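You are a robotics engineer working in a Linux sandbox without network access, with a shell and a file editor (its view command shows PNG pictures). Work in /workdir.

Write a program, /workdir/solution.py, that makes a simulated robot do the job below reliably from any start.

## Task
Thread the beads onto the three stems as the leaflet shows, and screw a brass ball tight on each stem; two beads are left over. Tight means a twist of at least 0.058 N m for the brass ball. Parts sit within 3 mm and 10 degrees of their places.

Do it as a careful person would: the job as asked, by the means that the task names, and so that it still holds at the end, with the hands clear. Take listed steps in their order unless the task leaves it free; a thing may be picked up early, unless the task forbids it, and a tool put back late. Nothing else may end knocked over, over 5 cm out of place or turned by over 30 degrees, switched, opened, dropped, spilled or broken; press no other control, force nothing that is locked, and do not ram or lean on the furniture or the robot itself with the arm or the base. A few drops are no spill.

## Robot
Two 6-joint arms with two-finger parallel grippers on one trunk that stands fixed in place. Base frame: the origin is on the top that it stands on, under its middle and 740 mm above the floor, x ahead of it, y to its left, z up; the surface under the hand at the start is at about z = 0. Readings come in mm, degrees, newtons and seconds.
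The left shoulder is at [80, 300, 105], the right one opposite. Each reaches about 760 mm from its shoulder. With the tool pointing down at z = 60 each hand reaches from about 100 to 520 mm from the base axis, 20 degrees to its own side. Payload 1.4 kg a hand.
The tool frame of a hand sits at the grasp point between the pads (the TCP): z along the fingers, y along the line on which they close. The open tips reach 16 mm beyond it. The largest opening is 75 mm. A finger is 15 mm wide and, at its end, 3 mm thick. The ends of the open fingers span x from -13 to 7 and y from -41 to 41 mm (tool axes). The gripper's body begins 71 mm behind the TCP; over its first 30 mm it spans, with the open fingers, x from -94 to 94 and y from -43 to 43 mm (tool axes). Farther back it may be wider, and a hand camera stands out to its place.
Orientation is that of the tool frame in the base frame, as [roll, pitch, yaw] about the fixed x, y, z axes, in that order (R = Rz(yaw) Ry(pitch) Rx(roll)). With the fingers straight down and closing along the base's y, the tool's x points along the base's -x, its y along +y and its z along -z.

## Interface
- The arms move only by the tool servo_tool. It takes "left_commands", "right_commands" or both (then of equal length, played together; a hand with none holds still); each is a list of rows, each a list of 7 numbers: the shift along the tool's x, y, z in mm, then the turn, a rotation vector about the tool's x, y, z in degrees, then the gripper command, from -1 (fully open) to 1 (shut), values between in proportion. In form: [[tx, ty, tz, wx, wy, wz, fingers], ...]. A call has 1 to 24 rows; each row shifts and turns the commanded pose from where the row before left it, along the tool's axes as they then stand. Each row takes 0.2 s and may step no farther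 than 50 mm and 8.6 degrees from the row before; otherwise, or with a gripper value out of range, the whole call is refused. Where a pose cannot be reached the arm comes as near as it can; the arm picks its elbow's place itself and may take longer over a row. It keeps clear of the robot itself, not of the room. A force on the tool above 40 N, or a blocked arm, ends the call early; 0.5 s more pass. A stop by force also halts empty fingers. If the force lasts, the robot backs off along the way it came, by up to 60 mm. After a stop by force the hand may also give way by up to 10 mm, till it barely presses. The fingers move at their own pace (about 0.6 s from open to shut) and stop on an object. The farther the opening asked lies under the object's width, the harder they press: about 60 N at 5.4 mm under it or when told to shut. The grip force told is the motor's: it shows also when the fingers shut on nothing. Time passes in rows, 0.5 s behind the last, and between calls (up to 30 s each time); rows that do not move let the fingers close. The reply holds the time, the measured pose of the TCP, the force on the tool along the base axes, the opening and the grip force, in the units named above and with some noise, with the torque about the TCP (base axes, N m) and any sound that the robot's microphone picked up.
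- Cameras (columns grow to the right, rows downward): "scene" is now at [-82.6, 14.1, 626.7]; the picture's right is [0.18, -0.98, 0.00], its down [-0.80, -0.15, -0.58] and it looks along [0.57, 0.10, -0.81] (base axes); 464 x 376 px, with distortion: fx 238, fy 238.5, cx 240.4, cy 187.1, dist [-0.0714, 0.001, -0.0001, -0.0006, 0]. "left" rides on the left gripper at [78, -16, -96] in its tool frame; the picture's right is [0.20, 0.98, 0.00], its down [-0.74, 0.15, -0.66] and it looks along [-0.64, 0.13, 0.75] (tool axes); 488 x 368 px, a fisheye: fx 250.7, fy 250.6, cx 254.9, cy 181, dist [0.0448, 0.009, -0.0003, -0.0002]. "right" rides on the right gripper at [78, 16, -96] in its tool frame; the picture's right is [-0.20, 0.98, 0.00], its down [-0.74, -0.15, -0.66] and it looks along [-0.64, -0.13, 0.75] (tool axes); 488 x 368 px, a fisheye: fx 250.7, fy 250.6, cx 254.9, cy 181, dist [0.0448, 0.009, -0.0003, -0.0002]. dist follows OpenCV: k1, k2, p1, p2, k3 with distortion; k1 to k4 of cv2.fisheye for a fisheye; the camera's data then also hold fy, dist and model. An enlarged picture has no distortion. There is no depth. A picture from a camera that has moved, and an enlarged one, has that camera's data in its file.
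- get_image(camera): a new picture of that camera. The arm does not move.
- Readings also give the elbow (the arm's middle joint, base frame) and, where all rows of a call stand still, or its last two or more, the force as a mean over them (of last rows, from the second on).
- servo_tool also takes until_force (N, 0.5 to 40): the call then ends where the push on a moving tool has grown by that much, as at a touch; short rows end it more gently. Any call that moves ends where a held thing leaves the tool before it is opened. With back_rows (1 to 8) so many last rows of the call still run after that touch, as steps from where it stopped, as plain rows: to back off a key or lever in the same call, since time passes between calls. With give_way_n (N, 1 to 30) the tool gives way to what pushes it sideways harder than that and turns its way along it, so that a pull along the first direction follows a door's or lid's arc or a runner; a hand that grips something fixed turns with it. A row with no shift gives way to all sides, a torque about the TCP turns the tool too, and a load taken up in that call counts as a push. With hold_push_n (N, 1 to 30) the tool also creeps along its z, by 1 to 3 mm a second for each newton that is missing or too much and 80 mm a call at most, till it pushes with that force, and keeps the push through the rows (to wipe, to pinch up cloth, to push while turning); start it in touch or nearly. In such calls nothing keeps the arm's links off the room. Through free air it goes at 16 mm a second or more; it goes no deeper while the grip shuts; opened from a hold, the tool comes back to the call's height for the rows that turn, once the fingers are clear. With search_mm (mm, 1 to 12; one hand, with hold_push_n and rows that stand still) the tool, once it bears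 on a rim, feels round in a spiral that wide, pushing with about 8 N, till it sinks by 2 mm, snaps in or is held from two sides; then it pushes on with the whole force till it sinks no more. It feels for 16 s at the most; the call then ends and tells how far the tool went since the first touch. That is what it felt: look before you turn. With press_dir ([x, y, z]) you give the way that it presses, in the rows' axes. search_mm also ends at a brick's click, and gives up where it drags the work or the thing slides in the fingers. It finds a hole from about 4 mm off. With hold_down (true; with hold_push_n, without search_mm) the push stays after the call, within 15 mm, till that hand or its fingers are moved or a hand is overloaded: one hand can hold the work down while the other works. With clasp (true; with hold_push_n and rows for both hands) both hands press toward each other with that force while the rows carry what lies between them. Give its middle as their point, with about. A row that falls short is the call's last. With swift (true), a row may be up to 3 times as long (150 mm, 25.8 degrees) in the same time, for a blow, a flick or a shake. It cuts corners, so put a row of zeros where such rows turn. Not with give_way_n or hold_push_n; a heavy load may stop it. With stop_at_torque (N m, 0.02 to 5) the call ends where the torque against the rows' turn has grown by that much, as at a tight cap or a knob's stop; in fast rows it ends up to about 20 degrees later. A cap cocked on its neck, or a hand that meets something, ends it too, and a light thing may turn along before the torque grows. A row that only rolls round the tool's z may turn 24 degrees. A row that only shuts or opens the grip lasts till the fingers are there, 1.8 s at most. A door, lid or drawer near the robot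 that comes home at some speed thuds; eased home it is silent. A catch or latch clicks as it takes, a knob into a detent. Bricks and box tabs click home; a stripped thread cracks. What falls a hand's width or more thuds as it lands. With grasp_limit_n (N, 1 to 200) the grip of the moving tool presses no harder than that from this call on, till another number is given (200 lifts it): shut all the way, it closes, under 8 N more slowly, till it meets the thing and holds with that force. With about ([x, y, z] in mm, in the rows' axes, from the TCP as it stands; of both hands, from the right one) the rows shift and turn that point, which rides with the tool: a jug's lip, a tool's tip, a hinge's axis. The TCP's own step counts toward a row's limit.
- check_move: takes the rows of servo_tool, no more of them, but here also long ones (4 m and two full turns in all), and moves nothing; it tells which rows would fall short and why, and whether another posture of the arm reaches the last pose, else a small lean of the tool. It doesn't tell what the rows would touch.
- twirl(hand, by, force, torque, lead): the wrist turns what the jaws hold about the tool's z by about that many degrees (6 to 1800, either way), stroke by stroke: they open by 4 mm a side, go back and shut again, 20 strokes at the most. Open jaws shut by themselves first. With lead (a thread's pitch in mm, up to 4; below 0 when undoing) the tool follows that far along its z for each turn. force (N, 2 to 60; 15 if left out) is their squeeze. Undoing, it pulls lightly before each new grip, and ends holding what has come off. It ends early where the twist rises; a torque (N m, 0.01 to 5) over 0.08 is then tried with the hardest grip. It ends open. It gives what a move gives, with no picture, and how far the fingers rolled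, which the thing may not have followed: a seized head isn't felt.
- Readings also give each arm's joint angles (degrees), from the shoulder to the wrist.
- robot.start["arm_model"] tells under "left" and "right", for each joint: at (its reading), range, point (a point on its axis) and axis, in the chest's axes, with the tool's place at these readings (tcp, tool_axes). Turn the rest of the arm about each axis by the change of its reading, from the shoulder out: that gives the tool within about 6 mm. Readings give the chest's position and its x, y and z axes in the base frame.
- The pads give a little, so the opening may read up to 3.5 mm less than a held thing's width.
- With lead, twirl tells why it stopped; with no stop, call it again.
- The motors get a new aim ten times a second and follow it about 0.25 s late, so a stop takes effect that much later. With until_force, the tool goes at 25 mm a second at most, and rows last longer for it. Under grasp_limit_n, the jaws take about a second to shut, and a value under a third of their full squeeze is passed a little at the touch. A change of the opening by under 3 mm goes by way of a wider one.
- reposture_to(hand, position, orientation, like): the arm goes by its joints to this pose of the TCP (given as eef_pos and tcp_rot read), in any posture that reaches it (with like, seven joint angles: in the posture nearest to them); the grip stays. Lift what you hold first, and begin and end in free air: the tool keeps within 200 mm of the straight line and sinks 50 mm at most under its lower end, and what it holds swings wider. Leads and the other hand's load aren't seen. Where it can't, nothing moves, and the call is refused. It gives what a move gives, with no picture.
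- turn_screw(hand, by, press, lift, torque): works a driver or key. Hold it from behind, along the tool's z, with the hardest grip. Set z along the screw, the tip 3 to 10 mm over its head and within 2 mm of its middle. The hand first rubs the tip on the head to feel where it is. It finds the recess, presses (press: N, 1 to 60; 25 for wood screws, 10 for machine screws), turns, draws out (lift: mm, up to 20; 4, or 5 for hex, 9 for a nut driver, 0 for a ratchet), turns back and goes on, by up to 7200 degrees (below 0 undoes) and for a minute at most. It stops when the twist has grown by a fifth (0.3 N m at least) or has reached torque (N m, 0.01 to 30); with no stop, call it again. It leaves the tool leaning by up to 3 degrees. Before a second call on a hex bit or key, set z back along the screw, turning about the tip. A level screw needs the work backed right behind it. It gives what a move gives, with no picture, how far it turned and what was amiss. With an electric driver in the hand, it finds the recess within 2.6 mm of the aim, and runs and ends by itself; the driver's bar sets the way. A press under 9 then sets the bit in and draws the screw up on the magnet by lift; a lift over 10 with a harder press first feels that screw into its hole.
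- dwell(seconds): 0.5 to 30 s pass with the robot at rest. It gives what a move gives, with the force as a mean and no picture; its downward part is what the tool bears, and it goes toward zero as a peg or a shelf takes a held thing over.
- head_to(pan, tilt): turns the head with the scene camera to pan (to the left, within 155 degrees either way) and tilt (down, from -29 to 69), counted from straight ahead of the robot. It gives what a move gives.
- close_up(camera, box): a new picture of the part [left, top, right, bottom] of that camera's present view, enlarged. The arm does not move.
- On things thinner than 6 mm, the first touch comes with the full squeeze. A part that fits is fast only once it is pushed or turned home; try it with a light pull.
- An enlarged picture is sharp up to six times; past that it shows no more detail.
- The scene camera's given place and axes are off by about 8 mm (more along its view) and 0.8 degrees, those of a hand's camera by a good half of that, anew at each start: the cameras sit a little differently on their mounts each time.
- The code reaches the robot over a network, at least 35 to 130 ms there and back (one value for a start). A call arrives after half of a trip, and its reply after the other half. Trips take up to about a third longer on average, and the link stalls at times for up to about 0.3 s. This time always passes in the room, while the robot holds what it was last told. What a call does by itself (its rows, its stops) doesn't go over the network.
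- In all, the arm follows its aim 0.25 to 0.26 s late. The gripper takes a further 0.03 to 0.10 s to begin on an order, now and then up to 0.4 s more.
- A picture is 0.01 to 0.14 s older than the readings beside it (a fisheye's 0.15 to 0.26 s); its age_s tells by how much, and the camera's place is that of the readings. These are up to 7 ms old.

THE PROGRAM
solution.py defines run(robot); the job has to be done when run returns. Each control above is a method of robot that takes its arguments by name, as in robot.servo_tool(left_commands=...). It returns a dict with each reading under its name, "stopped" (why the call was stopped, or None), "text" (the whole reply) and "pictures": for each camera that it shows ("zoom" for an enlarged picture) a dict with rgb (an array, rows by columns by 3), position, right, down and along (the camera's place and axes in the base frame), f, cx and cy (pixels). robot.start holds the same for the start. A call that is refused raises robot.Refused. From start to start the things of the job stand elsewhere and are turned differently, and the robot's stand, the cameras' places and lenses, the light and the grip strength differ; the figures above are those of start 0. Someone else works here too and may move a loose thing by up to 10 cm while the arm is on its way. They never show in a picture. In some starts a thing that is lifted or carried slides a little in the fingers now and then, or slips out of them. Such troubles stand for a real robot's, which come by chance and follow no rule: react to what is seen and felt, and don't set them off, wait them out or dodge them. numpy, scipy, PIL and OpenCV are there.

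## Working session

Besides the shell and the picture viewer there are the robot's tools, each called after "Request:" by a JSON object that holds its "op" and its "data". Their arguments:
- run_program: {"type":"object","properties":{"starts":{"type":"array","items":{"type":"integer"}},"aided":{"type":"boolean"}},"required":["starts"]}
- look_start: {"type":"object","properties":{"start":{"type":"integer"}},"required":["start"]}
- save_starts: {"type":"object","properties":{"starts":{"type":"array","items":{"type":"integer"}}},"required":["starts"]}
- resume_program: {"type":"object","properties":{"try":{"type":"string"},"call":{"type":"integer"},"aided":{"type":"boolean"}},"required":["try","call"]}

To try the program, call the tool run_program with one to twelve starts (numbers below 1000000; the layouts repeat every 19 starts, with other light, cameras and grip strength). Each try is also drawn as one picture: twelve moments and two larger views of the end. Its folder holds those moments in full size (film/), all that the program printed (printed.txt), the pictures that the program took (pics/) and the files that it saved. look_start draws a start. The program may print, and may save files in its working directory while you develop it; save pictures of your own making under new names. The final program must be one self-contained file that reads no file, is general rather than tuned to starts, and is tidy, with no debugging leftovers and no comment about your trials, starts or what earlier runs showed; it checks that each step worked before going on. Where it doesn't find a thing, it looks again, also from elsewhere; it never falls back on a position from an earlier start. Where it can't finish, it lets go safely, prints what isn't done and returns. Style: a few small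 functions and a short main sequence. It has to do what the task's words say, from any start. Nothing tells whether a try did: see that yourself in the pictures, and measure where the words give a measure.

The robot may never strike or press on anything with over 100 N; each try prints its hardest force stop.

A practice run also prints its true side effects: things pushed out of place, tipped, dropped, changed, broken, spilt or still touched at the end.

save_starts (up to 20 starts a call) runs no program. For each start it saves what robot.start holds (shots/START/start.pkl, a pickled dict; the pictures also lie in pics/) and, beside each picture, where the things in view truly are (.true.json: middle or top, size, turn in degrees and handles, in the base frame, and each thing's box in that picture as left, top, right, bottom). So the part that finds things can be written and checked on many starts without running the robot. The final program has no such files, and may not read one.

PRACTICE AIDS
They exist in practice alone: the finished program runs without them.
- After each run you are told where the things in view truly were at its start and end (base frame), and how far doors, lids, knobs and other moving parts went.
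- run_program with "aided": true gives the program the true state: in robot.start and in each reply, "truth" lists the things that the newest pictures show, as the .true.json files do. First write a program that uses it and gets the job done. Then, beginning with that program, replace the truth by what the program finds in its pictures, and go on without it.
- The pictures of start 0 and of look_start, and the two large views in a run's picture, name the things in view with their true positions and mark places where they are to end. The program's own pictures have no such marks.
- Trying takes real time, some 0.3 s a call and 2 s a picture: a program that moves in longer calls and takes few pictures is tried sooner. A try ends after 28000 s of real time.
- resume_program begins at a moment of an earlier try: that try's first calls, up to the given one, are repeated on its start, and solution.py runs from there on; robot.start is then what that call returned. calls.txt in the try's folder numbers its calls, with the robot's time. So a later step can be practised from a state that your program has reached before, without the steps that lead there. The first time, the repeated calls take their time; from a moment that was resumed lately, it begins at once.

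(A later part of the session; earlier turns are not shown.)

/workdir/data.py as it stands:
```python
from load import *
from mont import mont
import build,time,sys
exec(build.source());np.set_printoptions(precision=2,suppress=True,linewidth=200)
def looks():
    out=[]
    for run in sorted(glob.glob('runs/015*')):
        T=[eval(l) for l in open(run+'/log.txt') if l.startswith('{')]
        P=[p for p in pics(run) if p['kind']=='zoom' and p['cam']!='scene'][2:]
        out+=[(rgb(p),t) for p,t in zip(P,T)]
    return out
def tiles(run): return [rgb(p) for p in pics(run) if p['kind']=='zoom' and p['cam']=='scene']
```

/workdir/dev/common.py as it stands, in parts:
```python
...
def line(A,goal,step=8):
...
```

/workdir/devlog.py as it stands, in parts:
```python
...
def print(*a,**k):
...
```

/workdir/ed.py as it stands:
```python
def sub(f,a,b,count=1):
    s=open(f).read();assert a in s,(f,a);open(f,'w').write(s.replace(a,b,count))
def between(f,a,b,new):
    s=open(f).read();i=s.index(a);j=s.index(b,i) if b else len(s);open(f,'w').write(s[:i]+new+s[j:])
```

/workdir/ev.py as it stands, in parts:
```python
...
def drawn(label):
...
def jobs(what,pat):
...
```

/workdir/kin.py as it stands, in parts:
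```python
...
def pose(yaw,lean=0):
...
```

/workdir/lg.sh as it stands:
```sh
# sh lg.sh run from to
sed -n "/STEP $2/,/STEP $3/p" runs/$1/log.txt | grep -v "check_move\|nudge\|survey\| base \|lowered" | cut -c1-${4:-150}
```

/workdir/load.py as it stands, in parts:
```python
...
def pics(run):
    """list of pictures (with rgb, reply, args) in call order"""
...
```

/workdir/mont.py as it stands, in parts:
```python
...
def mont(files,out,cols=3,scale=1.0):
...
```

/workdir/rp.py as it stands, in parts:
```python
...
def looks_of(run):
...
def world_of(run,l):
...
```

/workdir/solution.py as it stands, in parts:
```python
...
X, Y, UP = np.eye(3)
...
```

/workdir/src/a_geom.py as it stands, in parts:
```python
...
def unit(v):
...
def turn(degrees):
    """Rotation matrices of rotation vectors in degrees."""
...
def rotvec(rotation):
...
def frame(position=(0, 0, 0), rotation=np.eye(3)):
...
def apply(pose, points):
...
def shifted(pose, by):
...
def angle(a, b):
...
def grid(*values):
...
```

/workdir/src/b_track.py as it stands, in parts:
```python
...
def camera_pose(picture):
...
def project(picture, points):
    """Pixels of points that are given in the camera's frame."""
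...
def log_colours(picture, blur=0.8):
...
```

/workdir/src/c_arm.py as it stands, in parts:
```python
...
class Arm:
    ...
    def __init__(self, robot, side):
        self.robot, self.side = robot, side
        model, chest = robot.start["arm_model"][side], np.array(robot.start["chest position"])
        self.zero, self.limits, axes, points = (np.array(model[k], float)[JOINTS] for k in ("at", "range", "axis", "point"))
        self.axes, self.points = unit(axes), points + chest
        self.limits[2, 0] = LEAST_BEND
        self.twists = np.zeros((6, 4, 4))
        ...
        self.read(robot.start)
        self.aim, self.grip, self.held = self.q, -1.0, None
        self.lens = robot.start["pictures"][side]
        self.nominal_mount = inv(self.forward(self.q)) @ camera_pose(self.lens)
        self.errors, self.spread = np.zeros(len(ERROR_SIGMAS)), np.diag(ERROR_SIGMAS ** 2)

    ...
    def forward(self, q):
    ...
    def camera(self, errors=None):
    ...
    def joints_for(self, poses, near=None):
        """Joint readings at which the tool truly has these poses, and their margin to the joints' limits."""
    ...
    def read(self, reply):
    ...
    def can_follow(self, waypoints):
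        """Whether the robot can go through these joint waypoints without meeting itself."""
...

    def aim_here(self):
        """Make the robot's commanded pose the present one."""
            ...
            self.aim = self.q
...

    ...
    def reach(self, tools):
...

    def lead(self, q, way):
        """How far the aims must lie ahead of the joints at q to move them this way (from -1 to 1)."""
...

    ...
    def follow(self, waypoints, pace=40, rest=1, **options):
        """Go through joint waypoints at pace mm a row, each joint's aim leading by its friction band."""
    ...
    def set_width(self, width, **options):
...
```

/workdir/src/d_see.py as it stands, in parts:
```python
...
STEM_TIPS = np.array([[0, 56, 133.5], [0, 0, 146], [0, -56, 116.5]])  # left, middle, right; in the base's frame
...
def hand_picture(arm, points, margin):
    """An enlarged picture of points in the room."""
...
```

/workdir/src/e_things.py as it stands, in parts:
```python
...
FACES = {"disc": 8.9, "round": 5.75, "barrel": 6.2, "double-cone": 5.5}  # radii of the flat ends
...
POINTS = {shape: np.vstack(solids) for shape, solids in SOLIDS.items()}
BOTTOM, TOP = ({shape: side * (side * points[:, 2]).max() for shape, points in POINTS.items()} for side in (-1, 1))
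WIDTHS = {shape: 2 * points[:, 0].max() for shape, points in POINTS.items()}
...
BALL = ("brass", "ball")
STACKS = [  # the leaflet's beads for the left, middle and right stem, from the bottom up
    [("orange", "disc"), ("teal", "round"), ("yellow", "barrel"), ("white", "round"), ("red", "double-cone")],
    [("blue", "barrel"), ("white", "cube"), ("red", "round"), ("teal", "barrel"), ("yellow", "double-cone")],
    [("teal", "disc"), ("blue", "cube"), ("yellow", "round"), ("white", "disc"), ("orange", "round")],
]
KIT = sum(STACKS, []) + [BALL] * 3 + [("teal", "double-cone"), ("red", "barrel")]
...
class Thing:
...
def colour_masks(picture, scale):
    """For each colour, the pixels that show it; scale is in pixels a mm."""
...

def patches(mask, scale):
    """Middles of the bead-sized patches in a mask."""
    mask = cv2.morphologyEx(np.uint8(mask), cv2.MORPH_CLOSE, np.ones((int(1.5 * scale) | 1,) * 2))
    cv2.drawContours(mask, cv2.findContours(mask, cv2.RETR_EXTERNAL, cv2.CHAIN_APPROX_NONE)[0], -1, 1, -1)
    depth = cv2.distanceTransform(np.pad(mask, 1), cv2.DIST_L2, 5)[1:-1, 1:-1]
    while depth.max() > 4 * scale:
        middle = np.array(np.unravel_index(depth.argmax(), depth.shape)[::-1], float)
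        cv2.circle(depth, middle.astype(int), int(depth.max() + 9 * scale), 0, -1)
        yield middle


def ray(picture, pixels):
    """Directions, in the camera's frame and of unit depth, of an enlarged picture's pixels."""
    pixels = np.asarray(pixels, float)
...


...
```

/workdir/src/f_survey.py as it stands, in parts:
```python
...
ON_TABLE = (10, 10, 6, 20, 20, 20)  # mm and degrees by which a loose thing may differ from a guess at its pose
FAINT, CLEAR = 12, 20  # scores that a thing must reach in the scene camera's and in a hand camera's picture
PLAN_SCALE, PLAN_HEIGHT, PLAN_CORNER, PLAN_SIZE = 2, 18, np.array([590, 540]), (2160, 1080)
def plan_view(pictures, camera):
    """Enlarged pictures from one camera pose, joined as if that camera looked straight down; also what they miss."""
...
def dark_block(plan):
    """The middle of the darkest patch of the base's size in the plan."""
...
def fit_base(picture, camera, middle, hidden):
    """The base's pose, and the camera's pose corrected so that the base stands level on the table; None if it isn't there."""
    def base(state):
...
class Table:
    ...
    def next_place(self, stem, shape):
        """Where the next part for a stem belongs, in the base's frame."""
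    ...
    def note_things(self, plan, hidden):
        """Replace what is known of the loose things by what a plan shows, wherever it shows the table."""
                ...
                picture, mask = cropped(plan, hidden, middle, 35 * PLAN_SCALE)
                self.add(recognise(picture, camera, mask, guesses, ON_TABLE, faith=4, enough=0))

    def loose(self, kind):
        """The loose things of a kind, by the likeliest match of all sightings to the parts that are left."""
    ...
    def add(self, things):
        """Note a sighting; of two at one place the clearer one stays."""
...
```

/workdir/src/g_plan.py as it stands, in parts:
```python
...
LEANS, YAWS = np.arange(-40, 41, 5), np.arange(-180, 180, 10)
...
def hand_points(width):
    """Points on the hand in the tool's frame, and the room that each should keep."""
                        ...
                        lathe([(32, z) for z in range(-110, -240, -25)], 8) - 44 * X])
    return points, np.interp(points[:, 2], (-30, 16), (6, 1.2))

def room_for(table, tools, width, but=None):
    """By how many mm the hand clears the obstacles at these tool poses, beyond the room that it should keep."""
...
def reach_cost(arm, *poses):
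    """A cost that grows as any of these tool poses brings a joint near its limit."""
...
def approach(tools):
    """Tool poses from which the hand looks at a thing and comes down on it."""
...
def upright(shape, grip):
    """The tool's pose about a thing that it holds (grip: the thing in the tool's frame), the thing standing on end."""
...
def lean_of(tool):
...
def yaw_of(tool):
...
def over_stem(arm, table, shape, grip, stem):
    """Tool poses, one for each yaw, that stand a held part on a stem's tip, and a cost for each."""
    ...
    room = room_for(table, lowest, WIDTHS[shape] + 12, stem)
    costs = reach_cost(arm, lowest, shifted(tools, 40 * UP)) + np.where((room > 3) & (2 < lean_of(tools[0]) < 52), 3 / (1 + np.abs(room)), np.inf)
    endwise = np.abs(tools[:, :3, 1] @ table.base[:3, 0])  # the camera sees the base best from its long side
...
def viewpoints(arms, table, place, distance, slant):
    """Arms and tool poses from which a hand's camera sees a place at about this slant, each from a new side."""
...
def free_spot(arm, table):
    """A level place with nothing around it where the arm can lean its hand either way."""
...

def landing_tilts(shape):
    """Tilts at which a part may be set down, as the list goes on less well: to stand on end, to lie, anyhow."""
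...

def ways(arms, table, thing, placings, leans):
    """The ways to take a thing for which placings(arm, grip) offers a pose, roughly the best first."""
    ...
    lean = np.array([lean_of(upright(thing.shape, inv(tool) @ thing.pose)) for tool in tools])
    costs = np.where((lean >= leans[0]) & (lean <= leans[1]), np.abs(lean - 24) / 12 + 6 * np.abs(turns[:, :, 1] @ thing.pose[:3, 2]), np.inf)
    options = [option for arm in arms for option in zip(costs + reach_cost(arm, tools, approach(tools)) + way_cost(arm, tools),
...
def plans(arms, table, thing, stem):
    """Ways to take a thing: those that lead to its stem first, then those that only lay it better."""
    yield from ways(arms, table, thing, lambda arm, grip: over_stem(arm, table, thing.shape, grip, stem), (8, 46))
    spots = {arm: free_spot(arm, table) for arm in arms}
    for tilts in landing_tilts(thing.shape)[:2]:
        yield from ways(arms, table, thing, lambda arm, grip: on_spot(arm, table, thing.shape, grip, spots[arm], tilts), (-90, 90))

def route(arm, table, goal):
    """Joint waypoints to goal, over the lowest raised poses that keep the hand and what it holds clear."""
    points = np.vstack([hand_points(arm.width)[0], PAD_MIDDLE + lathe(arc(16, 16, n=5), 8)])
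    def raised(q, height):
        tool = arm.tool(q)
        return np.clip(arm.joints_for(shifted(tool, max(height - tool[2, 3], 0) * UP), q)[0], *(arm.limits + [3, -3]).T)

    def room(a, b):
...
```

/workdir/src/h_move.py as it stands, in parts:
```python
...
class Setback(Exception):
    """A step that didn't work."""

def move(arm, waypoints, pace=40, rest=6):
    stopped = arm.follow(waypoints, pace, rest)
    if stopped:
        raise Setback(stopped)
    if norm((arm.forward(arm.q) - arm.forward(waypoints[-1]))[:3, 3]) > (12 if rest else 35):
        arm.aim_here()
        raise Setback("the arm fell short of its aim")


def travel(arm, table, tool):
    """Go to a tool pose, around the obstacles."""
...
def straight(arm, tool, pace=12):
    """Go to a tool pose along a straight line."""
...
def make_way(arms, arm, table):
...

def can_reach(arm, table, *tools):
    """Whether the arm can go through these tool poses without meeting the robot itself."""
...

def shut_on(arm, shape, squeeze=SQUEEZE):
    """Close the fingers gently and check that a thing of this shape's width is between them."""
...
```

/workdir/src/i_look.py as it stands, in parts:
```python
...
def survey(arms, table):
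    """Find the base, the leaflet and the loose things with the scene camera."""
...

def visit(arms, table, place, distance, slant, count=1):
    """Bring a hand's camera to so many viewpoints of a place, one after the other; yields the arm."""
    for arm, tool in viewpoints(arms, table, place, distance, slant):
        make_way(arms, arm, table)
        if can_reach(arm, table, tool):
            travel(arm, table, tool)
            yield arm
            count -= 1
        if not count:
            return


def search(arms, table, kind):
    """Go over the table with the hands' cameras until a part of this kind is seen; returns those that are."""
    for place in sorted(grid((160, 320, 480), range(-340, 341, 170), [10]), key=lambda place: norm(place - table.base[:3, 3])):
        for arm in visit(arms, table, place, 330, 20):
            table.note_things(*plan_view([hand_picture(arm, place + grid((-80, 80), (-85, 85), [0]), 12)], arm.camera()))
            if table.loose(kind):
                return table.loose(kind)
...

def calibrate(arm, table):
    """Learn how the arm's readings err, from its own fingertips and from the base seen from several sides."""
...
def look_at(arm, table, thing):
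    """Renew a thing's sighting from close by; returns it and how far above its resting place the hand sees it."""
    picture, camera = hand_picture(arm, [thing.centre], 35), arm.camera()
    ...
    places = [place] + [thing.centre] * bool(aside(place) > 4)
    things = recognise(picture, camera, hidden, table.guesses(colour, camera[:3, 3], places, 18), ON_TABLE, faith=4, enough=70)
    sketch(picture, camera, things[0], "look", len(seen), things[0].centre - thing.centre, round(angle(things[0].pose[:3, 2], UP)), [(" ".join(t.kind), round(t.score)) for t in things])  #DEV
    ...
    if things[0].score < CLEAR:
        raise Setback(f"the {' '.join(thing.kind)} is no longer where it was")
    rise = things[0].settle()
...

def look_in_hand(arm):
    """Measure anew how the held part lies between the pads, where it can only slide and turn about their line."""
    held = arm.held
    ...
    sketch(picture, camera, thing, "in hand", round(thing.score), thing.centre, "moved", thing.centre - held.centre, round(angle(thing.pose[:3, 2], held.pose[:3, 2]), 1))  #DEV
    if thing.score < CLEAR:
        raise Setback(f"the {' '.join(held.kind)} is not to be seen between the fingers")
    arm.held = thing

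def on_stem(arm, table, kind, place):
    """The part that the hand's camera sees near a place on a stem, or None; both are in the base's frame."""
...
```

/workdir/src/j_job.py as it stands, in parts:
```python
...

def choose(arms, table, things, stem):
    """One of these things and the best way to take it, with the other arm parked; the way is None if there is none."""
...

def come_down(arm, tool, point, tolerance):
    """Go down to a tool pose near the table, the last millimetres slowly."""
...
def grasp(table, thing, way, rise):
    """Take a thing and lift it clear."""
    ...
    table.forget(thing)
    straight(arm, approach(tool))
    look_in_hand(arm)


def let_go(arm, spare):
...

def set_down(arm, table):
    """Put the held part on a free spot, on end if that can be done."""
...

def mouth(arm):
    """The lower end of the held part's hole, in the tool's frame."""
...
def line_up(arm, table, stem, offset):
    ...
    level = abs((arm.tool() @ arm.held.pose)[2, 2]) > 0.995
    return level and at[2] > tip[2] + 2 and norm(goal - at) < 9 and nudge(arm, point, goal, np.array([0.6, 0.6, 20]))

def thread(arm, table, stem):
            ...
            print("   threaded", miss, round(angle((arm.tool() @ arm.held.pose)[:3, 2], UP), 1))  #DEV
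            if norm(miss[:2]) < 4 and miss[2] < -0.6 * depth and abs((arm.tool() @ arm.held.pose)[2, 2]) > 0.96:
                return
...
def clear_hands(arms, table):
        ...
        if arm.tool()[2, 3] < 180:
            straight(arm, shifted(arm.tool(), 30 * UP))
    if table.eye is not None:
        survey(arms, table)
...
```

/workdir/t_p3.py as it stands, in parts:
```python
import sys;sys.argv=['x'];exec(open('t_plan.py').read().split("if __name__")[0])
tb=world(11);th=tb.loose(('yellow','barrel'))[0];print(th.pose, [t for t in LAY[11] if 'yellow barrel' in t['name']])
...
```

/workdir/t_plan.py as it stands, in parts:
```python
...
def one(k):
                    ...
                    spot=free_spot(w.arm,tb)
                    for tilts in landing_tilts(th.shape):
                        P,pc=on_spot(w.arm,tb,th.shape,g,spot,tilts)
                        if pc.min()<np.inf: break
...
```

```bash
cd /workdir && export OMP_NUM_THREADS=1 OPENBLAS_NUM_THREADS=1; sh lg.sh 025_start75 7_0 7_1 | head -8; cat > t_hue.py <<'E'
exec(open('ev.py').read().split("if __name__")[0])
import collections
D=collections.defaultdict(list)
def hue(pic,at,scale):
    L=log_colours(pic,max(.7,.2*scale));m=np.zeros(L.shape[:2],np.uint8);cv2.circle(m,tuple(np.int32(at)),int(6.5*scale),1,-1);r,g,b=L[m>0].T
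    u,v=np.median(r-g),np.median(b-g);M=colour_masks(pic,scale)
    return u,v,{c:round(float(x[m>0].mean()),2) for c,x in M.items() if x[m>0].mean()>.1}
for run,Ls in jobs('look','024,025'):
    l=Ls[0]
    if l['kind'][0] not in('red','orange','yellow','brass') or l['truth'] is None: continue
    a,t,pic=world_of(run,l);p=apply(inv(a.camera()),l['pose'][:3,3]);D[l['kind'][0]].append((*hue(pic,project(pic,p),pic['f']/p[2]),run[-2:]))
for c,V in D.items():
    U=np.array([v[:2] for v in V]);print(c,len(V),'u',np.percentile(U[:,0],[0,10,50,90,100]),'v/u',np.percentile(U[:,1]/U[:,0],[0,10,50,90,100]))
    print('   least pure',[v[2:] for v in sorted(V,key=lambda v:v[2].get(c,0))[:4]])
E
python3 t_hue.py
```

```text
STEP 7_0 put_on_stem (('red', 'round'), 1) t 748.8 call 518 14:45:08
   fit 135 look 2 [-3.24 -4.53  2.79] 2 [('red round', 93), ('red barrel', 53)]
   TRUE look ('red', 'round') depth 0.8 across [ 1.94  3.53 -1.81] tilt 180 2
Setback: there is no way to take the red round
STEP 7_1 put_on_stem (('red', 'round'), 1) t 812.4 call 572 14:49:44
orange 78 u [0.11 0.58 0.68 0.71 0.74] v/u [-1.66 -1.13 -1.08 -0.9  -0.59]
   least pure [({'orange': 0.39}, '72'), ({'orange': 0.45}, '72'), ({'orange': 0.55}, '72'), ({'orange': 0.58}, '72')]
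yellow 27 u [0.15 0.17 0.23 0.3  0.32] v/u [-6.9  -5.95 -5.03 -4.13 -3.47]
   least pure [({'yellow': 0.92}, '58'), ({'yellow': 0.93}, '60'), ({'yellow': 0.94}, '11'), ({'yellow': 0.94}, '11')]
red 63 u [0.72 0.83 0.9  0.95 1.05] v/u [-0.17 -0.09 -0.05 -0.03  0.  ]
   least pure [({'red': 0.84, 'orange': 0.13}, '60'), ({'red': 0.85}, '62'), ({'red': 0.85}, '62'), ({'red': 0.86}, '62')]
brass 5 u [0.21 0.21 0.22 0.27 0.28] v/u [-3.72 -3.68 -3.36 -3.12 -3.03]
   least pure [({'yellow': 0.97}, 't0'), ({'yellow': 0.96}, '11'), ({'yellow': 0.98}, '58'), ({'yellow': 0.91}, '59')]
```

```bash
cd /workdir && export OMP_NUM_THREADS=1 OPENBLAS_NUM_THREADS=1; cat > t_hue2.py <<'E'
exec(open('rp.py').read())
show=lambda *a:0
LAY=pickle.load(open('layouts.pkl','rb'));ims=[]
for run in sorted(glob.glob('runs/02[45]*')):
    P=[p for p in pics(run) if p['cam']=='scene' and p['n']>0][:8];lens=rgb(P[0]);T=[rgb(p) for p in P[1:7]];eye=camera_pose(lens)
    m=dark_block(plan_view(T,eye)[0]);base,eye=fit_base(rgb(P[7]),eye,m,np.zeros(P[7]['rgb'].shape[:2],np.uint8));plan,missed=plan_view(T,eye)
    B=np.array([min((315,265),key=lambda x:abs(x-base[0,3])),min((55,5,-45,-95,-145),key=lambda y:abs(y-base[1,3])),0]);L=log_colours(plan,.7);out=[]
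    for t in sorted(LAY[int(run.split('start')[1])%19],key=lambda t:t['name']):
        if t['name'].split()[0] not in('red','orange'): continue
        at=project(plan,apply(inv(camera_pose(plan)),apply(base,t['centre']-B)));m=np.zeros(L.shape[:2],np.uint8);cv2.circle(m,tuple(np.int32(at)),12,1,-1);r,g,b=L[m>0].T
        out.append(f"{t['name'][0]} {np.median(r-g):.2f}/{np.median(b-g)/np.median(r-g):.2f}")
        if run[-2:] in('62','75'): ims.append(cv2.resize(cv2.getRectSubPix(plan['rgb'][...,::-1].copy(),(100,100),tuple(map(float,at))),None,fx=1.5,fy=1.5))
    print(run[-2:],*out,sep='  ')
mont(ims,'v/a.png',10)
E
python3 t_hue2.py
```

```text
t0  o 0.51/-1.10  o 0.57/-1.12  r 0.86/-0.15  r 0.87/-0.05  r 0.93/-0.06
11  o 0.66/-0.87  o 0.67/-1.00  r 0.88/-0.06  r 1.01/-0.07
58  o 0.56/-0.94  o 0.57/-0.85  r 0.84/-0.01  r 0.82/-0.00
59  o 0.45/-0.76  o 0.65/-0.99  r 0.92/-0.14  r 0.98/-0.04  r 0.91/-0.04
60  o 0.68/-0.92  o 0.66/-0.82  r 0.97/-0.03  r 0.96/-0.04
61  o 0.64/-1.10  o 0.63/-0.99  r 0.95/-0.01  r 0.95/-0.02
62  o 0.64/-0.85  o 0.69/-0.91  r 0.96/-0.13  r 1.01/-0.06  r 1.03/-0.05
64  o 0.59/-1.00  o 0.66/-1.17  r 0.96/-0.09  r 1.03/-0.08
66  o 0.57/-0.84  o 0.61/-0.92  r 0.88/-0.00  r 0.93/-0.00
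69  o 0.61/-1.19  o 0.61/-0.92  r 0.85/-0.09  r 0.94/-0.07
71  o 0.53/-0.84  o 0.69/-1.07  r 0.94/-0.11  r 0.99/-0.13
72  o 0.51/-0.85  o 0.59/-0.95  r 0.82/0.00  r 0.95/-0.01
73  o 0.64/-0.91  o 0.68/-0.97  r 0.91/-0.13  r 0.97/-0.12
75  o 0.61/-0.82  o 0.69/-0.93  r 0.96/-0.08  r 1.01/-0.07
```

```bash
cd /workdir && export OMP_NUM_THREADS=1 OPENBLAS_NUM_THREADS=1; python3 - <<'E'
from ed import *
between('src/e_things.py','def patches(','def ray(','''def patches(mask, scale):
    """Middles of the bead-sized patches in a mask; holes and highlights are filled, but a mere fringe is no patch."""
    filled = cv2.morphologyEx(np.uint8(mask), cv2.MORPH_CLOSE, np.ones((int(1.5 * scale) | 1,) * 2))
    cv2.drawContours(filled, cv2.findContours(filled, cv2.RETR_EXTERNAL, cv2.CHAIN_APPROX_NONE)[0], -1, 1, -1)
    depth = cv2.distanceTransform(np.pad(filled, 1), cv2.DIST_L2, 5)[1:-1, 1:-1]
    while depth.max() > 4 * scale:
        middle, radius = np.array(np.unravel_index(depth.argmax(), depth.shape)[::-1]), depth.max()
        cv2.circle(depth, middle, int(radius + 9 * scale), 0, -1)
        if mask[cv2.circle(np.zeros_like(filled), middle, int(0.8 * radius), 1, -1) > 0].mean() > 0.3:
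            yield middle


''')
sub('src/f_survey.py','FAINT, CLEAR = 12, 20','FAINT, CLEAR = 2, 20')
sub('src/f_survey.py','faith=4, enough=0','faith=4, enough=-np.inf')
sub('src/i_look.py','faith=4, enough=70','faith=4, enough=62')
sub('src/i_look.py','faith=4, enough=0','faith=4, enough=-np.inf')
# arm
sub('src/c_arm.py','''self.aim, self.grip, self.held = self.q, -1.0, None
''','''self.aim, self.grip, self.held = self.q, -1.0, None
        self.shunned = []  # tool poses that were refused or led to a setback
''')
sub('src/c_arm.py','''    def aim_here(self):''','''    def shuns(self, tool):
        steps = inv(tool) @ np.reshape(self.shunned, (-1, 4, 4))
        return bool(self.shunned) and ((norm(steps[:, :3, 3], axis=1) < 15) & (norm(rotvec(steps[:, :3, :3]), axis=1) < 13)).any()

    def aim_here(self):''')
# planning
sub('src/g_plan.py','np.interp(points[:, 2], (-30, 16), (6, 1.2))','np.interp(points[:, 2], (-70, -30, 16), (11, 6, 1.2))')
sub('src/g_plan.py','(room > 3) & (2 < lean_of(tools[0]) < 52)','(room > 1) & (2 < lean_of(tools[0]) < 42)')
sub('src/g_plan.py','np.abs(lean - 24) / 12 + 6','np.minimum(((lean - 20) / 10) ** 2, 4) + 6')
sub('src/g_plan.py','grip, stem), (8, 46))','grip, stem), (7, 36))')
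between('src/g_plan.py','def landing_tilts(','def ways(','''def landings(shape):
    """Tilts at which a part may be set down and the mm that it may fall, less well as the list goes on: on end, lying, anyhow."""
    tipping = np.degrees(np.arctan(FACES.get(shape, 7) / -BOTTOM[shape]))
    return [(tipping * np.array([0, -0.35, 0.35, -0.55, 0.55, -0.72, 0.72]), 1.5), (np.array([-90, 90, -80, 80]), 1.5), (np.arange(-170, 180, 20), 20)]


def on_spot(arm, table, shape, grip, spot, tilts, fall):
    """Tool poses that set a held part down at these tilts, and a cost for each; if it is to lie, its foot should point at the arm."""
    poses = frame(rotation=turn(np.outer(tilts, Y))) @ upright(shape, grip)
    points, room = hand_points(WIDTHS[shape] + 10)
    heights = 1 - apply(poses @ grip, POINTS[shape])[..., 2].min(1)
    falls = np.maximum((room - apply(poses, points)[..., 2]).max(1) + 0.1 - heights, 0)
    tools = frame(spot + (heights + falls)[:, None] * UP, turn(YAWS[:, None] * UP)[:, None]) @ poses
    outward = (tools @ grip)[..., :3, 2] @ unit((spot - arm.points[0]) * [1, 1, 0])
    costs = falls + np.minimum(np.abs(tilts), 30) / 6 + 30 * (np.abs(tilts) > 45) * (1 - (outward if shape == "ball" else np.abs(outward)))
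    costs = np.where((room_for(table, tools, WIDTHS[shape] + 10) > 0) & (falls < fall), costs + reach_cost(arm, tools, approach(tools)), np.inf)
    return tools.reshape(-1, 4, 4), costs.ravel()


''')
between('src/g_plan.py','    for tilts in landing_tilts(thing','def route(','''    for landing in landings(thing.shape)[:2]:
        yield from ways(arms, table, thing, lambda arm, grip: on_spot(arm, table, thing.shape, grip, spots[arm], *landing), (-90, 90))


''')
sub('src/g_plan.py','''        tool = arm.tool(q)
        return np.clip(arm.joints_for(shifted(tool, max(height - tool[2, 3], 0) * UP), q)[0], *(arm.limits + [3, -3]).T)''','''        tool = arm.tool(q)
        tool = shifted(tool, max(height - tool[2, 3], 0) * UP + max(190 - arm.reach(tool), 0) * arm.outward(tool))
        return np.clip(arm.joints_for(tool, q)[0], *(arm.limits + [3, -3]).T)''')
sub('src/g_plan.py','over the lowest raised poses that keep the hand and what it holds clear.','over the lowest raised poses that keep the hand and what it holds clear, also of the shoulder.')
sub('src/c_arm.py','''    def lead(self''','''    def outward(self, tools):
        return unit(((tools @ [0, 0, -100, 1])[..., :3] - self.points[0]) * [1, 1, 0])

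    def lead(self''')
# moves
between('src/h_move.py','def move(','def travel(','''def move(arm, waypoints, pace=40, rest=6):
    stopped = arm.follow(waypoints, pace, rest)
    if not stopped and norm((arm.forward(arm.q) - arm.forward(waypoints[-1]))[:3, 3]) > (12 if rest else 35):
        stopped = "the arm fell short of its aim"
        arm.aim_here()
    if stopped:
        raise Setback(stopped)


''')
between('src/h_move.py','def can_reach(','def shut_on(','''def can_reach(arms, arm, table, *tools):
    """Whether the arm, once the other has made way, can go through these tool poses and a little nearer to itself."""
    if any(arm.shuns(tool) for tool in tools):
        return False
    make_way(arms, arm, table)
    tools = np.array(tools)
    first, *others = arm.joints_for(np.vstack([tools, shifted(tools, -7 * arm.outward(tools) - 3 * UP)[::-1]]))[0]
    free = arm.can_follow([*route(arm, table, first), *others])
    if not free:
        arm.shunned.append(tools[-1])
    return free


@contextlib.contextmanager
def trying(arm, tool):
    """If what follows ends in a setback, the arm shuns this tool pose from then on."""
    try:
        yield
    except Setback:
        arm.shunned.append(tool)
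        raise


''')
# looks
between('src/i_look.py','def visit(','def calibrate(','''def visit(arms, table, place, distance, slant, count=1):
    """Bring a hand's camera to so many viewpoints of a place, one after the other; yields the arm."""
    reachable = ((arm, tool) for arm, tool in viewpoints(arms, table, place, distance, slant) if can_reach(arms, arm, table, tool))
    for arm, tool in itertools.islice(reachable, count):
        with trying(arm, tool):
            travel(arm, table, tool)
        yield arm


def look_around(arms, table):
    """Look for the loose things anew, by the scene camera and then all over the table by the hands'; yields after each look."""
    yield survey(arms, table)
    for place in sorted(grid((160, 320, 480), range(-340, 341, 170), [10]), key=lambda place: norm(place - table.base[:3, 3])):
        for arm in visit(arms, table, place, 330, 20):
            yield table.note_things(*plan_view([hand_picture(arm, place + grid((-80, 80), (-85, 85), [0]), 12)], arm.camera()))


''')
sub('src/i_look.py','''"""Renew a thing's sighting from close by; returns it and how far above its resting place the hand sees it."""''','''"""Renew a thing's sighting from close by; returns it (empty if nothing is there) and how far above its resting place it is seen."""''')
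sub('src/i_look.py','''        raise Setback(f"the {' '.join(thing.kind)} is no longer where it was")''','''        return [], 0''')
sub('src/i_look.py','''"""Measure anew how the held part lies between the pads, where it can only slide and turn about their line."""''','''"""Measure anew how the held part lies between the pads, if it is clearly seen; returns whether it is."""''')
between('src/i_look.py','''    if thing.score < CLEAR:
        raise''','def on_stem(','''    if thing.score > CLEAR:
        arm.held = thing
    return thing.score > CLEAR


''')
# job
between('src/j_job.py','def choose(','def come_down(','''def choose(arms, takers, table, things, stem):
    """One of these things and the best way for one of these arms to take it; the way is None if there is none."""
    for thing in things:
        for way in plans(takers, table, thing, stem):
            if can_reach(arms, way.arm, table, approach(way.tool), way.tool):
                return thing, way
    return things[0], None


def go_to_part(arms, table, kind, stem):
    """Bring a hand above a loose part of this kind, seen from there; returns the part, the way to take it and its rise."""
    seen, rise, looker, looks = [], 0, None, look_around(arms, table)
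    for _ in range(10):
        if not table.loose(kind) and not any(table.loose(kind) for _ in looks):
            raise Setback(f"no {' '.join(kind)} is to be seen")
        things, way = [thing for thing in table.loose(kind) if thing in seen], None
        if things:
            thing, way = choose(arms, [looker], table, things, stem)
        if not way:
            thing, way = choose(arms, arms, table, table.loose(kind), stem)
        if not way and thing in seen:
            raise Setback(f"there is no way to take the {' '.join(kind)}")
        if not way:
            for looker in visit(arms, table, thing.centre, 180, 30):
                seen, rise = look_at(looker, table, thing)
            continue
        print("  plan", thing.centre, round(angle(thing.pose[:3, 2], UP)), way.arm.side, round(way.cost, 1), np.round([yaw_of(way.tool), lean_of(way.tool)]), apply(inv(way.tool), thing.centre), way.width)  #DEV
        looker, step = way.arm, inv(way.arm.tool()) @ approach(way.tool)
        if thing in seen and norm(step[:3, 3]) < 20 and norm(rotvec(step[:3, :3])) < 25:
            return thing, way, rise
        looker.set_width(WIDTHS[thing.shape] + 14)
        with trying(looker, way.tool):
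            travel(looker, table, approach(way.tool))
        seen, rise = look_at(looker, table, thing)
    raise Setback(f"the {' '.join(kind)} doesn't come into clear view")


''')
between('src/j_job.py','def set_down(','def mouth(','''def set_down(arms, arm, table):
    """Put the held part on a free spot, on end if that can be done."""
    held, spot = arm.held, free_spot(arm, table)
    for landing in landings(held.shape):
        tools, costs = on_spot(arm, table, held.shape, held.pose, spot, *landing)
        for tool in tools[np.argsort(costs)[:np.isfinite(costs).sum()]]:
            if can_reach(arms, arm, table, approach(tool), tool):
                print("  set down", spot, round(angle((tool @ held.pose)[:3, 2], UP)), np.round([yaw_of(tool), lean_of(tool)]))  #DEV
                with trying(arm, tool):
                    travel(arm, table, approach(tool))
                    come_down(arm, tool, held.centre, 5)
                let_go(arm, 10)
                table.add([Thing(held.kind, frame(apply(tool, held.centre)), CLEAR)])
                return straight(arm, approach(tool))
    raise Setback(f"there is no way to set the {' '.join(held.kind)} down")


def fetch(arms, table, kind, stem):
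    """Take a part so that it can go onto a stem, by way of the table if it lies badly; returns the arm that holds it."""
    for _ in range(4):
        thing, way, rise = go_to_part(arms, table, kind, stem)
        with trying(way.arm, way.tool):
            grasp(table, thing, way, rise)
        if look_in_hand(way.arm) and over_stem(way.arm, table, thing.shape, way.arm.held.pose, stem)[1].min() < np.inf:
            return way.arm
        set_down(arms, way.arm, table)
    raise Setback(f"the {' '.join(kind)} won't stand on end")


''')
sub('src/j_job.py','''    straight(arm, approach(tool))
    look_in_hand(arm)
''','''    straight(arm, approach(tool))
''')
sub('src/j_job.py','''    look_in_hand(arm)
    point = mouth''','''    seen = look_in_hand(arm)
    point = mouth''')
sub('src/j_job.py','return level and at[2]','return seen and level and at[2]')
sub('src/j_job.py','''            look_in_hand(arm)
            miss =''','''            seen = look_in_hand(arm)
            miss =''')
sub('src/j_job.py','if norm(miss[:2]) < 4 and','if seen and norm(miss[:2]) < 4 and')
sub('src/j_job.py','''            straight(arm, shifted(arm.tool(), 30 * UP))
''','''            with contextlib.suppress(Setback):
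                straight(arm, shifted(arm.tool(), 30 * UP))
''')
sub('src/j_job.py','''            set_down(arm, table)''','''            set_down(arms, arm, table)''')
sub('t_plan.py','''for tilts in landing_tilts(th.shape):
                        P,pc=on_spot(w.arm,tb,th.shape,g,spot,tilts)''','''for landing in landings(th.shape):
                        P,pc=on_spot(w.arm,tb,th.shape,g,spot,*landing)''')
E
cat > ev_stem.py <<'E'
exec(open('ev.py').read().split("if __name__")[0])
import re
def one(run):
    fits=[l.split() for l in open(run+'/log.txt') if l.startswith('   fit') and 'scene base' not in l]
    P=[p for p in pics(run) if p['kind']=='zoom' and p['cam']!='scene'];L=looks_of(run);out=[]
    for l in L:
        if l['what']!='hand': continue
        k=[i for i,f in enumerate(fits) if int(f[1])==l['shown']+1][0]
        if k+1>=len(fits) or fits[k+1][2]!='on': continue
        p=[p for p in P if p['n']>l['n']][0];a,t,pic=world_of(run,{**l,'n':p['n']});a.read(p['reply'])
        stem=np.argmin(norm(STEM_TIPS[:,:2]-apply(inv(t.base),l['tool'][:3,3])[:2],axis=1));kind=l['kind'];place=t.next_place(stem,kind[1])+3.5*UP*(kind==BALL)
        on_stem(a,t,kind,place);th=SK[0][2];im=drawn(f'{run[-2:]} {th.score:.0f}');s=th.score;d=th.centre-place
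        t.stacks[stem].append(Thing(kind,frame(place)));neg=[]
        if len(t.stacks[stem])<6:
            nk=(STACKS[stem]+[BALL])[len(t.stacks[stem])];on_stem(a,t,nk,t.next_place(stem,nk[1])+3.5*UP*(nk==BALL));neg=[SK[0][2].score]
        out.append((kind,s,d,neg,im))
    return out
from multiprocessing import Pool
cv2.setNumThreads(1);R=sum(Pool(2).map(one,sorted(sum([glob.glob('runs/'+p+'*') for p in sys.argv[1].split(',')],[])),1),[])
for k in KIT[:16]:
    S=[r for r in R if r[0]==k]
    if S: print(k,np.sort([r[1] for r in S])[[0,len(S)//2]].round(),'dz',np.percentile([r[2][2] for r in S],[0,50,100]).round(1),'empty above',np.sort(sum([r[3] for r in S],[]))[-2:].round())
mont([r[4] for r in sorted(R,key=lambda r:r[1])[:6]],'v/a.png',6)
E
python3 ev_stem.py 024,025; python3 ev_sur.py 024,025 | grep -v "MISS bead" | cut -c1-60,60-200 | sed 's/others.*//'
```

```text
('orange', 'disc') [ 97. 107.] dz [-1.1  0.7  1.2] empty above [ 9. 11.]
('teal', 'round') [63. 78.] dz [-1.4  0.   7.1] empty above [78. 78.]
('yellow', 'barrel') [-20.  70.] dz [-13.   -1.1   1.6] empty above [1. 2.]
('white', 'round') [ 3. 59.] dz [-6.3 -0.9  0.5] empty above [-12.  -8.]
('red', 'double-cone') [ 4. 51.] dz [-0.8  0.   0.6] empty above [4. 4.]
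('blue', 'barrel') [67. 75.] dz [-1.1 -0.7 -0.2] empty above [6. 7.]
('white', 'cube') [-17.  82.] dz [-7.  -0.8  4.5] empty above [63. 66.]
('red', 'round') [-19.  53.] dz [-12.5  -1.    0.7] empty above [16. 24.]
('teal', 'barrel') [ 2. 57.] dz [-5.3 -0.8 -0.2] empty above [ 5. 12.]
('yellow', 'double-cone') [ 4. 65.] dz [-1.1 -0.5 -0. ] empty above [6. 6.]
('teal', 'disc') [75. 88.] dz [-1.2  0.2  0.5] empty above [26. 26.]
('blue', 'cube') [39. 59.] dz [-2.1 -0.6  7.8] empty above [53. 54.]
('yellow', 'round') [-10.  71.] dz [-2.5  0.2  3.9] empty above [20. 23.]
('white', 'disc') [-8. 67.] dz [-6.9 -0.   0.7] empty above [4. 9.]
('orange', 'round') [ 4. 55.] dz [-4.9 -0.6  0.1] empty above [-1.  8.]
('brass', 'ball') [ 4. 49.] dz [-0.   0.1  1. ] empty above [4. 5.]
024_start0 20 22 scores [14. 20. 35.] 12 s; 
    off brass ball [479.0, 32.0, 25.0] tilt 0: d 11 [('braball', 49, 0), ('yelbarr', 29, 0), ('yelroun', 18, 74), ('yeldoub', 10, 90)] 
024_start11 20 16 scores [11. 21. 40.] 13 s; 
025_start59 20 22 scores [17. 20. 38.] 13 s; 
025_start58 21 16 scores [29. 32. 46.] 14 s; 
    MISS white cube bead [314.0, 367.0, 8.0] tilt 90: d 1 [('whicube', 15, 90), ('whiroun', 5, 61), ('whidisc', 2, 47)]
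025_start60 20 16 scores [38. 38. 57.] 13 s; 
025_start61 20 16 scores [20. 36. 49.] 13 s; 
025_start62 20 22 scores [16. 17. 42.] 18 s; 
025_start64 20 16 scores [ 7. 16. 40.] 19 s; 
    off teal disc bead [268.0, -293.0, 11.0] tilt 53: d 7 [('teadisc', 7, 59), ('teabarr', 0, 77), ('teadoub', -3, 59), ('tearoun', -4, 60)]
025_start66 19 16 scores [12. 27. 51.] 18 s; 
025_start69 21 16 scores [ 8. 13. 29.] 19 s; 
    off teal round bead [200.0, -137.0, 10.0] tilt 44: d 1 [('tearoun', 13, 90), ('teadoub', 6, 90), ('teadisc', -2, 90), ('teabarr', -6, 0)]
025_start71 21 16 scores [26. 32. 53.] 18 s; 
025_start72 20 16 scores [11. 14. 32.] 18 s; 
025_start73 20 16 scores [15. 25. 38.] 18 s; 
025_start75 20 16 scores [32. 37. 58.] 18 s; 
```

```bash
cd /workdir && export OMP_NUM_THREADS=1 OPENBLAS_NUM_THREADS=1; python3 - <<'E'
from ed import *
sub('ev_stem.py',"neg=[SK[0][2].score]\n        out.append((kind,s,d,neg,im))","neg=[SK[0][2].score]\n        out.append((kind,s,d,neg,im,drawn(f'{run[-2:]} {SK[0][2].score:.0f} {SK[0][2].kind}')))")
sub('ev_stem.py',"mont([r[4] for r in sorted(R,key=lambda r:r[1])[:6]],'v/a.png',6)","mont([r[4] for r in sorted(R,key=lambda r:r[1])[:18]]+[r[5] for r in sorted(R,key=lambda r:-sum(r[3]))[:6]],'v/a.png',6)")
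E
python3 ev_stem.py 024,025 >/dev/null
```

```text
(no output)
```

View /workdir/v/a.png

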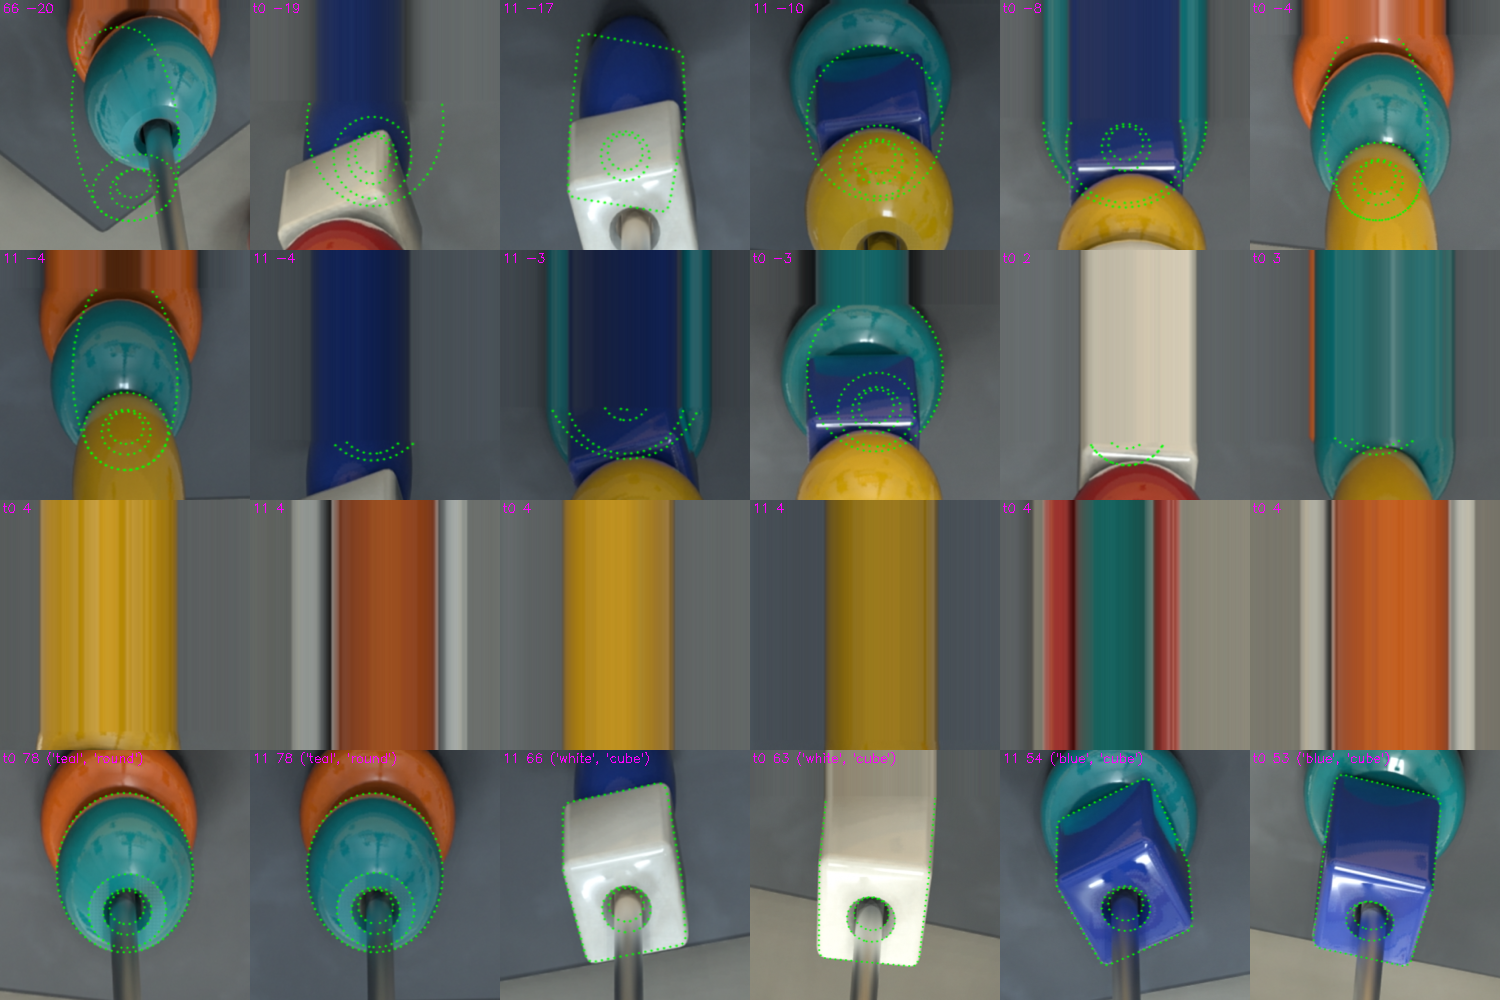

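```bash
cd /workdir && export OMP_NUM_THREADS=1 OPENBLAS_NUM_THREADS=1; python3 ev_stem.py 025 | cut -c1-110; time python3 t_plan.py 2>&1 | cut -c1-150 | grep "aside\|NONE\|Error\|^[0-9]* [0-9]" | cut -c1-140
```

```text
('orange', 'disc') [ 97. 106.] dz [-1.1  0.7  1.2] empty above [ 9. 11.]
('teal', 'round') [65. 80.] dz [-1.4 -0.3  0.7] empty above [3. 3.]
('yellow', 'barrel') [-20.  71.] dz [-13.   -1.2  -0.1] empty above [-2.  1.]
('white', 'round') [54. 60.] dz [-1.1 -0.9  0.5] empty above [-16. -12.]
('red', 'double-cone') [48. 51.] dz [-0.8 -0.   0.6] empty above [-0.  1.]
('blue', 'barrel') [67. 75.] dz [-1.1 -0.7 -0.2] empty above [5. 6.]
('white', 'cube') [67. 82.] dz [-1.2 -0.8 -0.3] empty above [-4.  1.]
('red', 'round') [50. 66.] dz [-1.3 -0.9  0.7] empty above [4. 4.]
('teal', 'barrel') [47. 59.] dz [-1.3 -0.7 -0.2] empty above [-9. -3.]
('yellow', 'double-cone') [61. 66.] dz [-1.1 -0.7 -0.1] empty above [2. 6.]
('teal', 'disc') [75. 84.] dz [-1.2 -0.4  0.4] empty above [25. 26.]
('blue', 'cube') [50. 61.] dz [-2.1 -0.9 -0.2] empty above [-2.  2.]
('yellow', 'round') [67. 71.] dz [-1.1  0.2  0.7] empty above [-3. -1.]
('white', 'disc') [59. 69.] dz [-0.2  0.2  0.7] empty above [-5. -5.]
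('orange', 'round') [52. 56.] dz [-1.3 -0.6  0.1] empty above [-7. -3.]
('brass', 'ball') [47. 52.] dz [-0.   0.2  1. ] empty above []
0 12   ('blue', 'cube') [335.  176.   19.9] tilt 0 cost 8.8 right (79, 25) [ 1.5  0.  11.6] w14 -> (0, 25)
1 31   ('white', 'cube') [314. 367.   8.] tilt 90 cost 13.7 left (11, 30) [ 4.5 -0.  14.2] w14 -> (160, -37) aside [130.    90.    10.97]
2 30   ('white', 'cube') [295. 318.   8.] tilt 90 cost 9.8 left (-54, 40) [ 3.   0.  11.6] w14 -> (140, -35) aside [280.   390.    10.33]
3 33   ('white', 'disc') [392.   -14.    17.45] tilt 0 cost 8.7 right (89, 25) [ 4.5  0.  12.9] w14 -> (10, 25)
4 32   ('orange', 'disc') [213. 222.  12.] tilt 72 cost 6.9 left (0, 35) [-3.   0.  10.3] w14 -> (140, -37) aside [280.   390.     6.57]
5 29   ('white', 'cube') [236. 266.   8.] tilt 90 cost 14.8 left (-27, 20) [-0.  -0.  14.2] w14 -> (140, -40) aside [280.   390.    11.35]
7 21 
6 45   ('brass', 'ball') [383.   60.   27.9] tilt 0 cost 13.1 left (53, -40) [-1.5 -0.  12.9] w14 -> (150, -40) aside [145.   75.   16.9]
9 17   ('white', 'cube') [308.  200.   19.9] tilt 0 cost 8.2 left (0, 25) [ 1.5  0.  11.6] w14 -> (-30, 25)
8 27   ('blue', 'cube') [308.  145.   19.9] tilt 0 cost 8.1 right (0, 25) [ 1.5  0.  11.6] w14 -> (0, 25)
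10 16 
11 16   ('yellow', 'barrel') [ 405. -400.    8.] tilt 87 NONE
13 27   ('white', 'round') [ 449.  -162.    20.7] tilt 0 cost 8.3 right (10, 30) [-0.  -0.  11.6] w14 -> (50, 30)
12 34   ('teal', 'round') [ 200. -137.   10.] tilt 44 cost 9.0 right (140, -15) [ 3. -0.  9.] w14 -> (130, 17)
15 19   ('white', 'cube') [277.  307.    7.9] tilt 0 cost 10.9 left (68, 25) [ 6.   0.  12.9] w14 -> (0, 25)
14 29   ('teal', 'round') [ 189. -291.   10.] tilt 62 cost 10.1 right (-81, -25) [-4.5  0.  11.6] w14 -> (-10, 35)
  ('teal', 'barrel') [ 194. -342.    8.] tilt 87 cost 11.3 right (-50, 10) [ 1.5 -0.  10.3] w14 -> (70, 13) aside [145.   -75.     8.95]
  ('teal', 'barrel') [145.   -75.     7.95] tilt 90 cost 10.4 right (70, 35) [ 3.   0.  11.6] w14 -> (-150, -40) aside [145.   -75.    14.61
16 21 
17 25 
18 20   ('red', 'round') [140.  276.    8.7] tilt 0 cost 10.1 right (85, 30) [ 0.   0.  11.6] w14 -> (30, 30)
real	4m12.763s
user	8m2.085s
sys	0m4.011s
```

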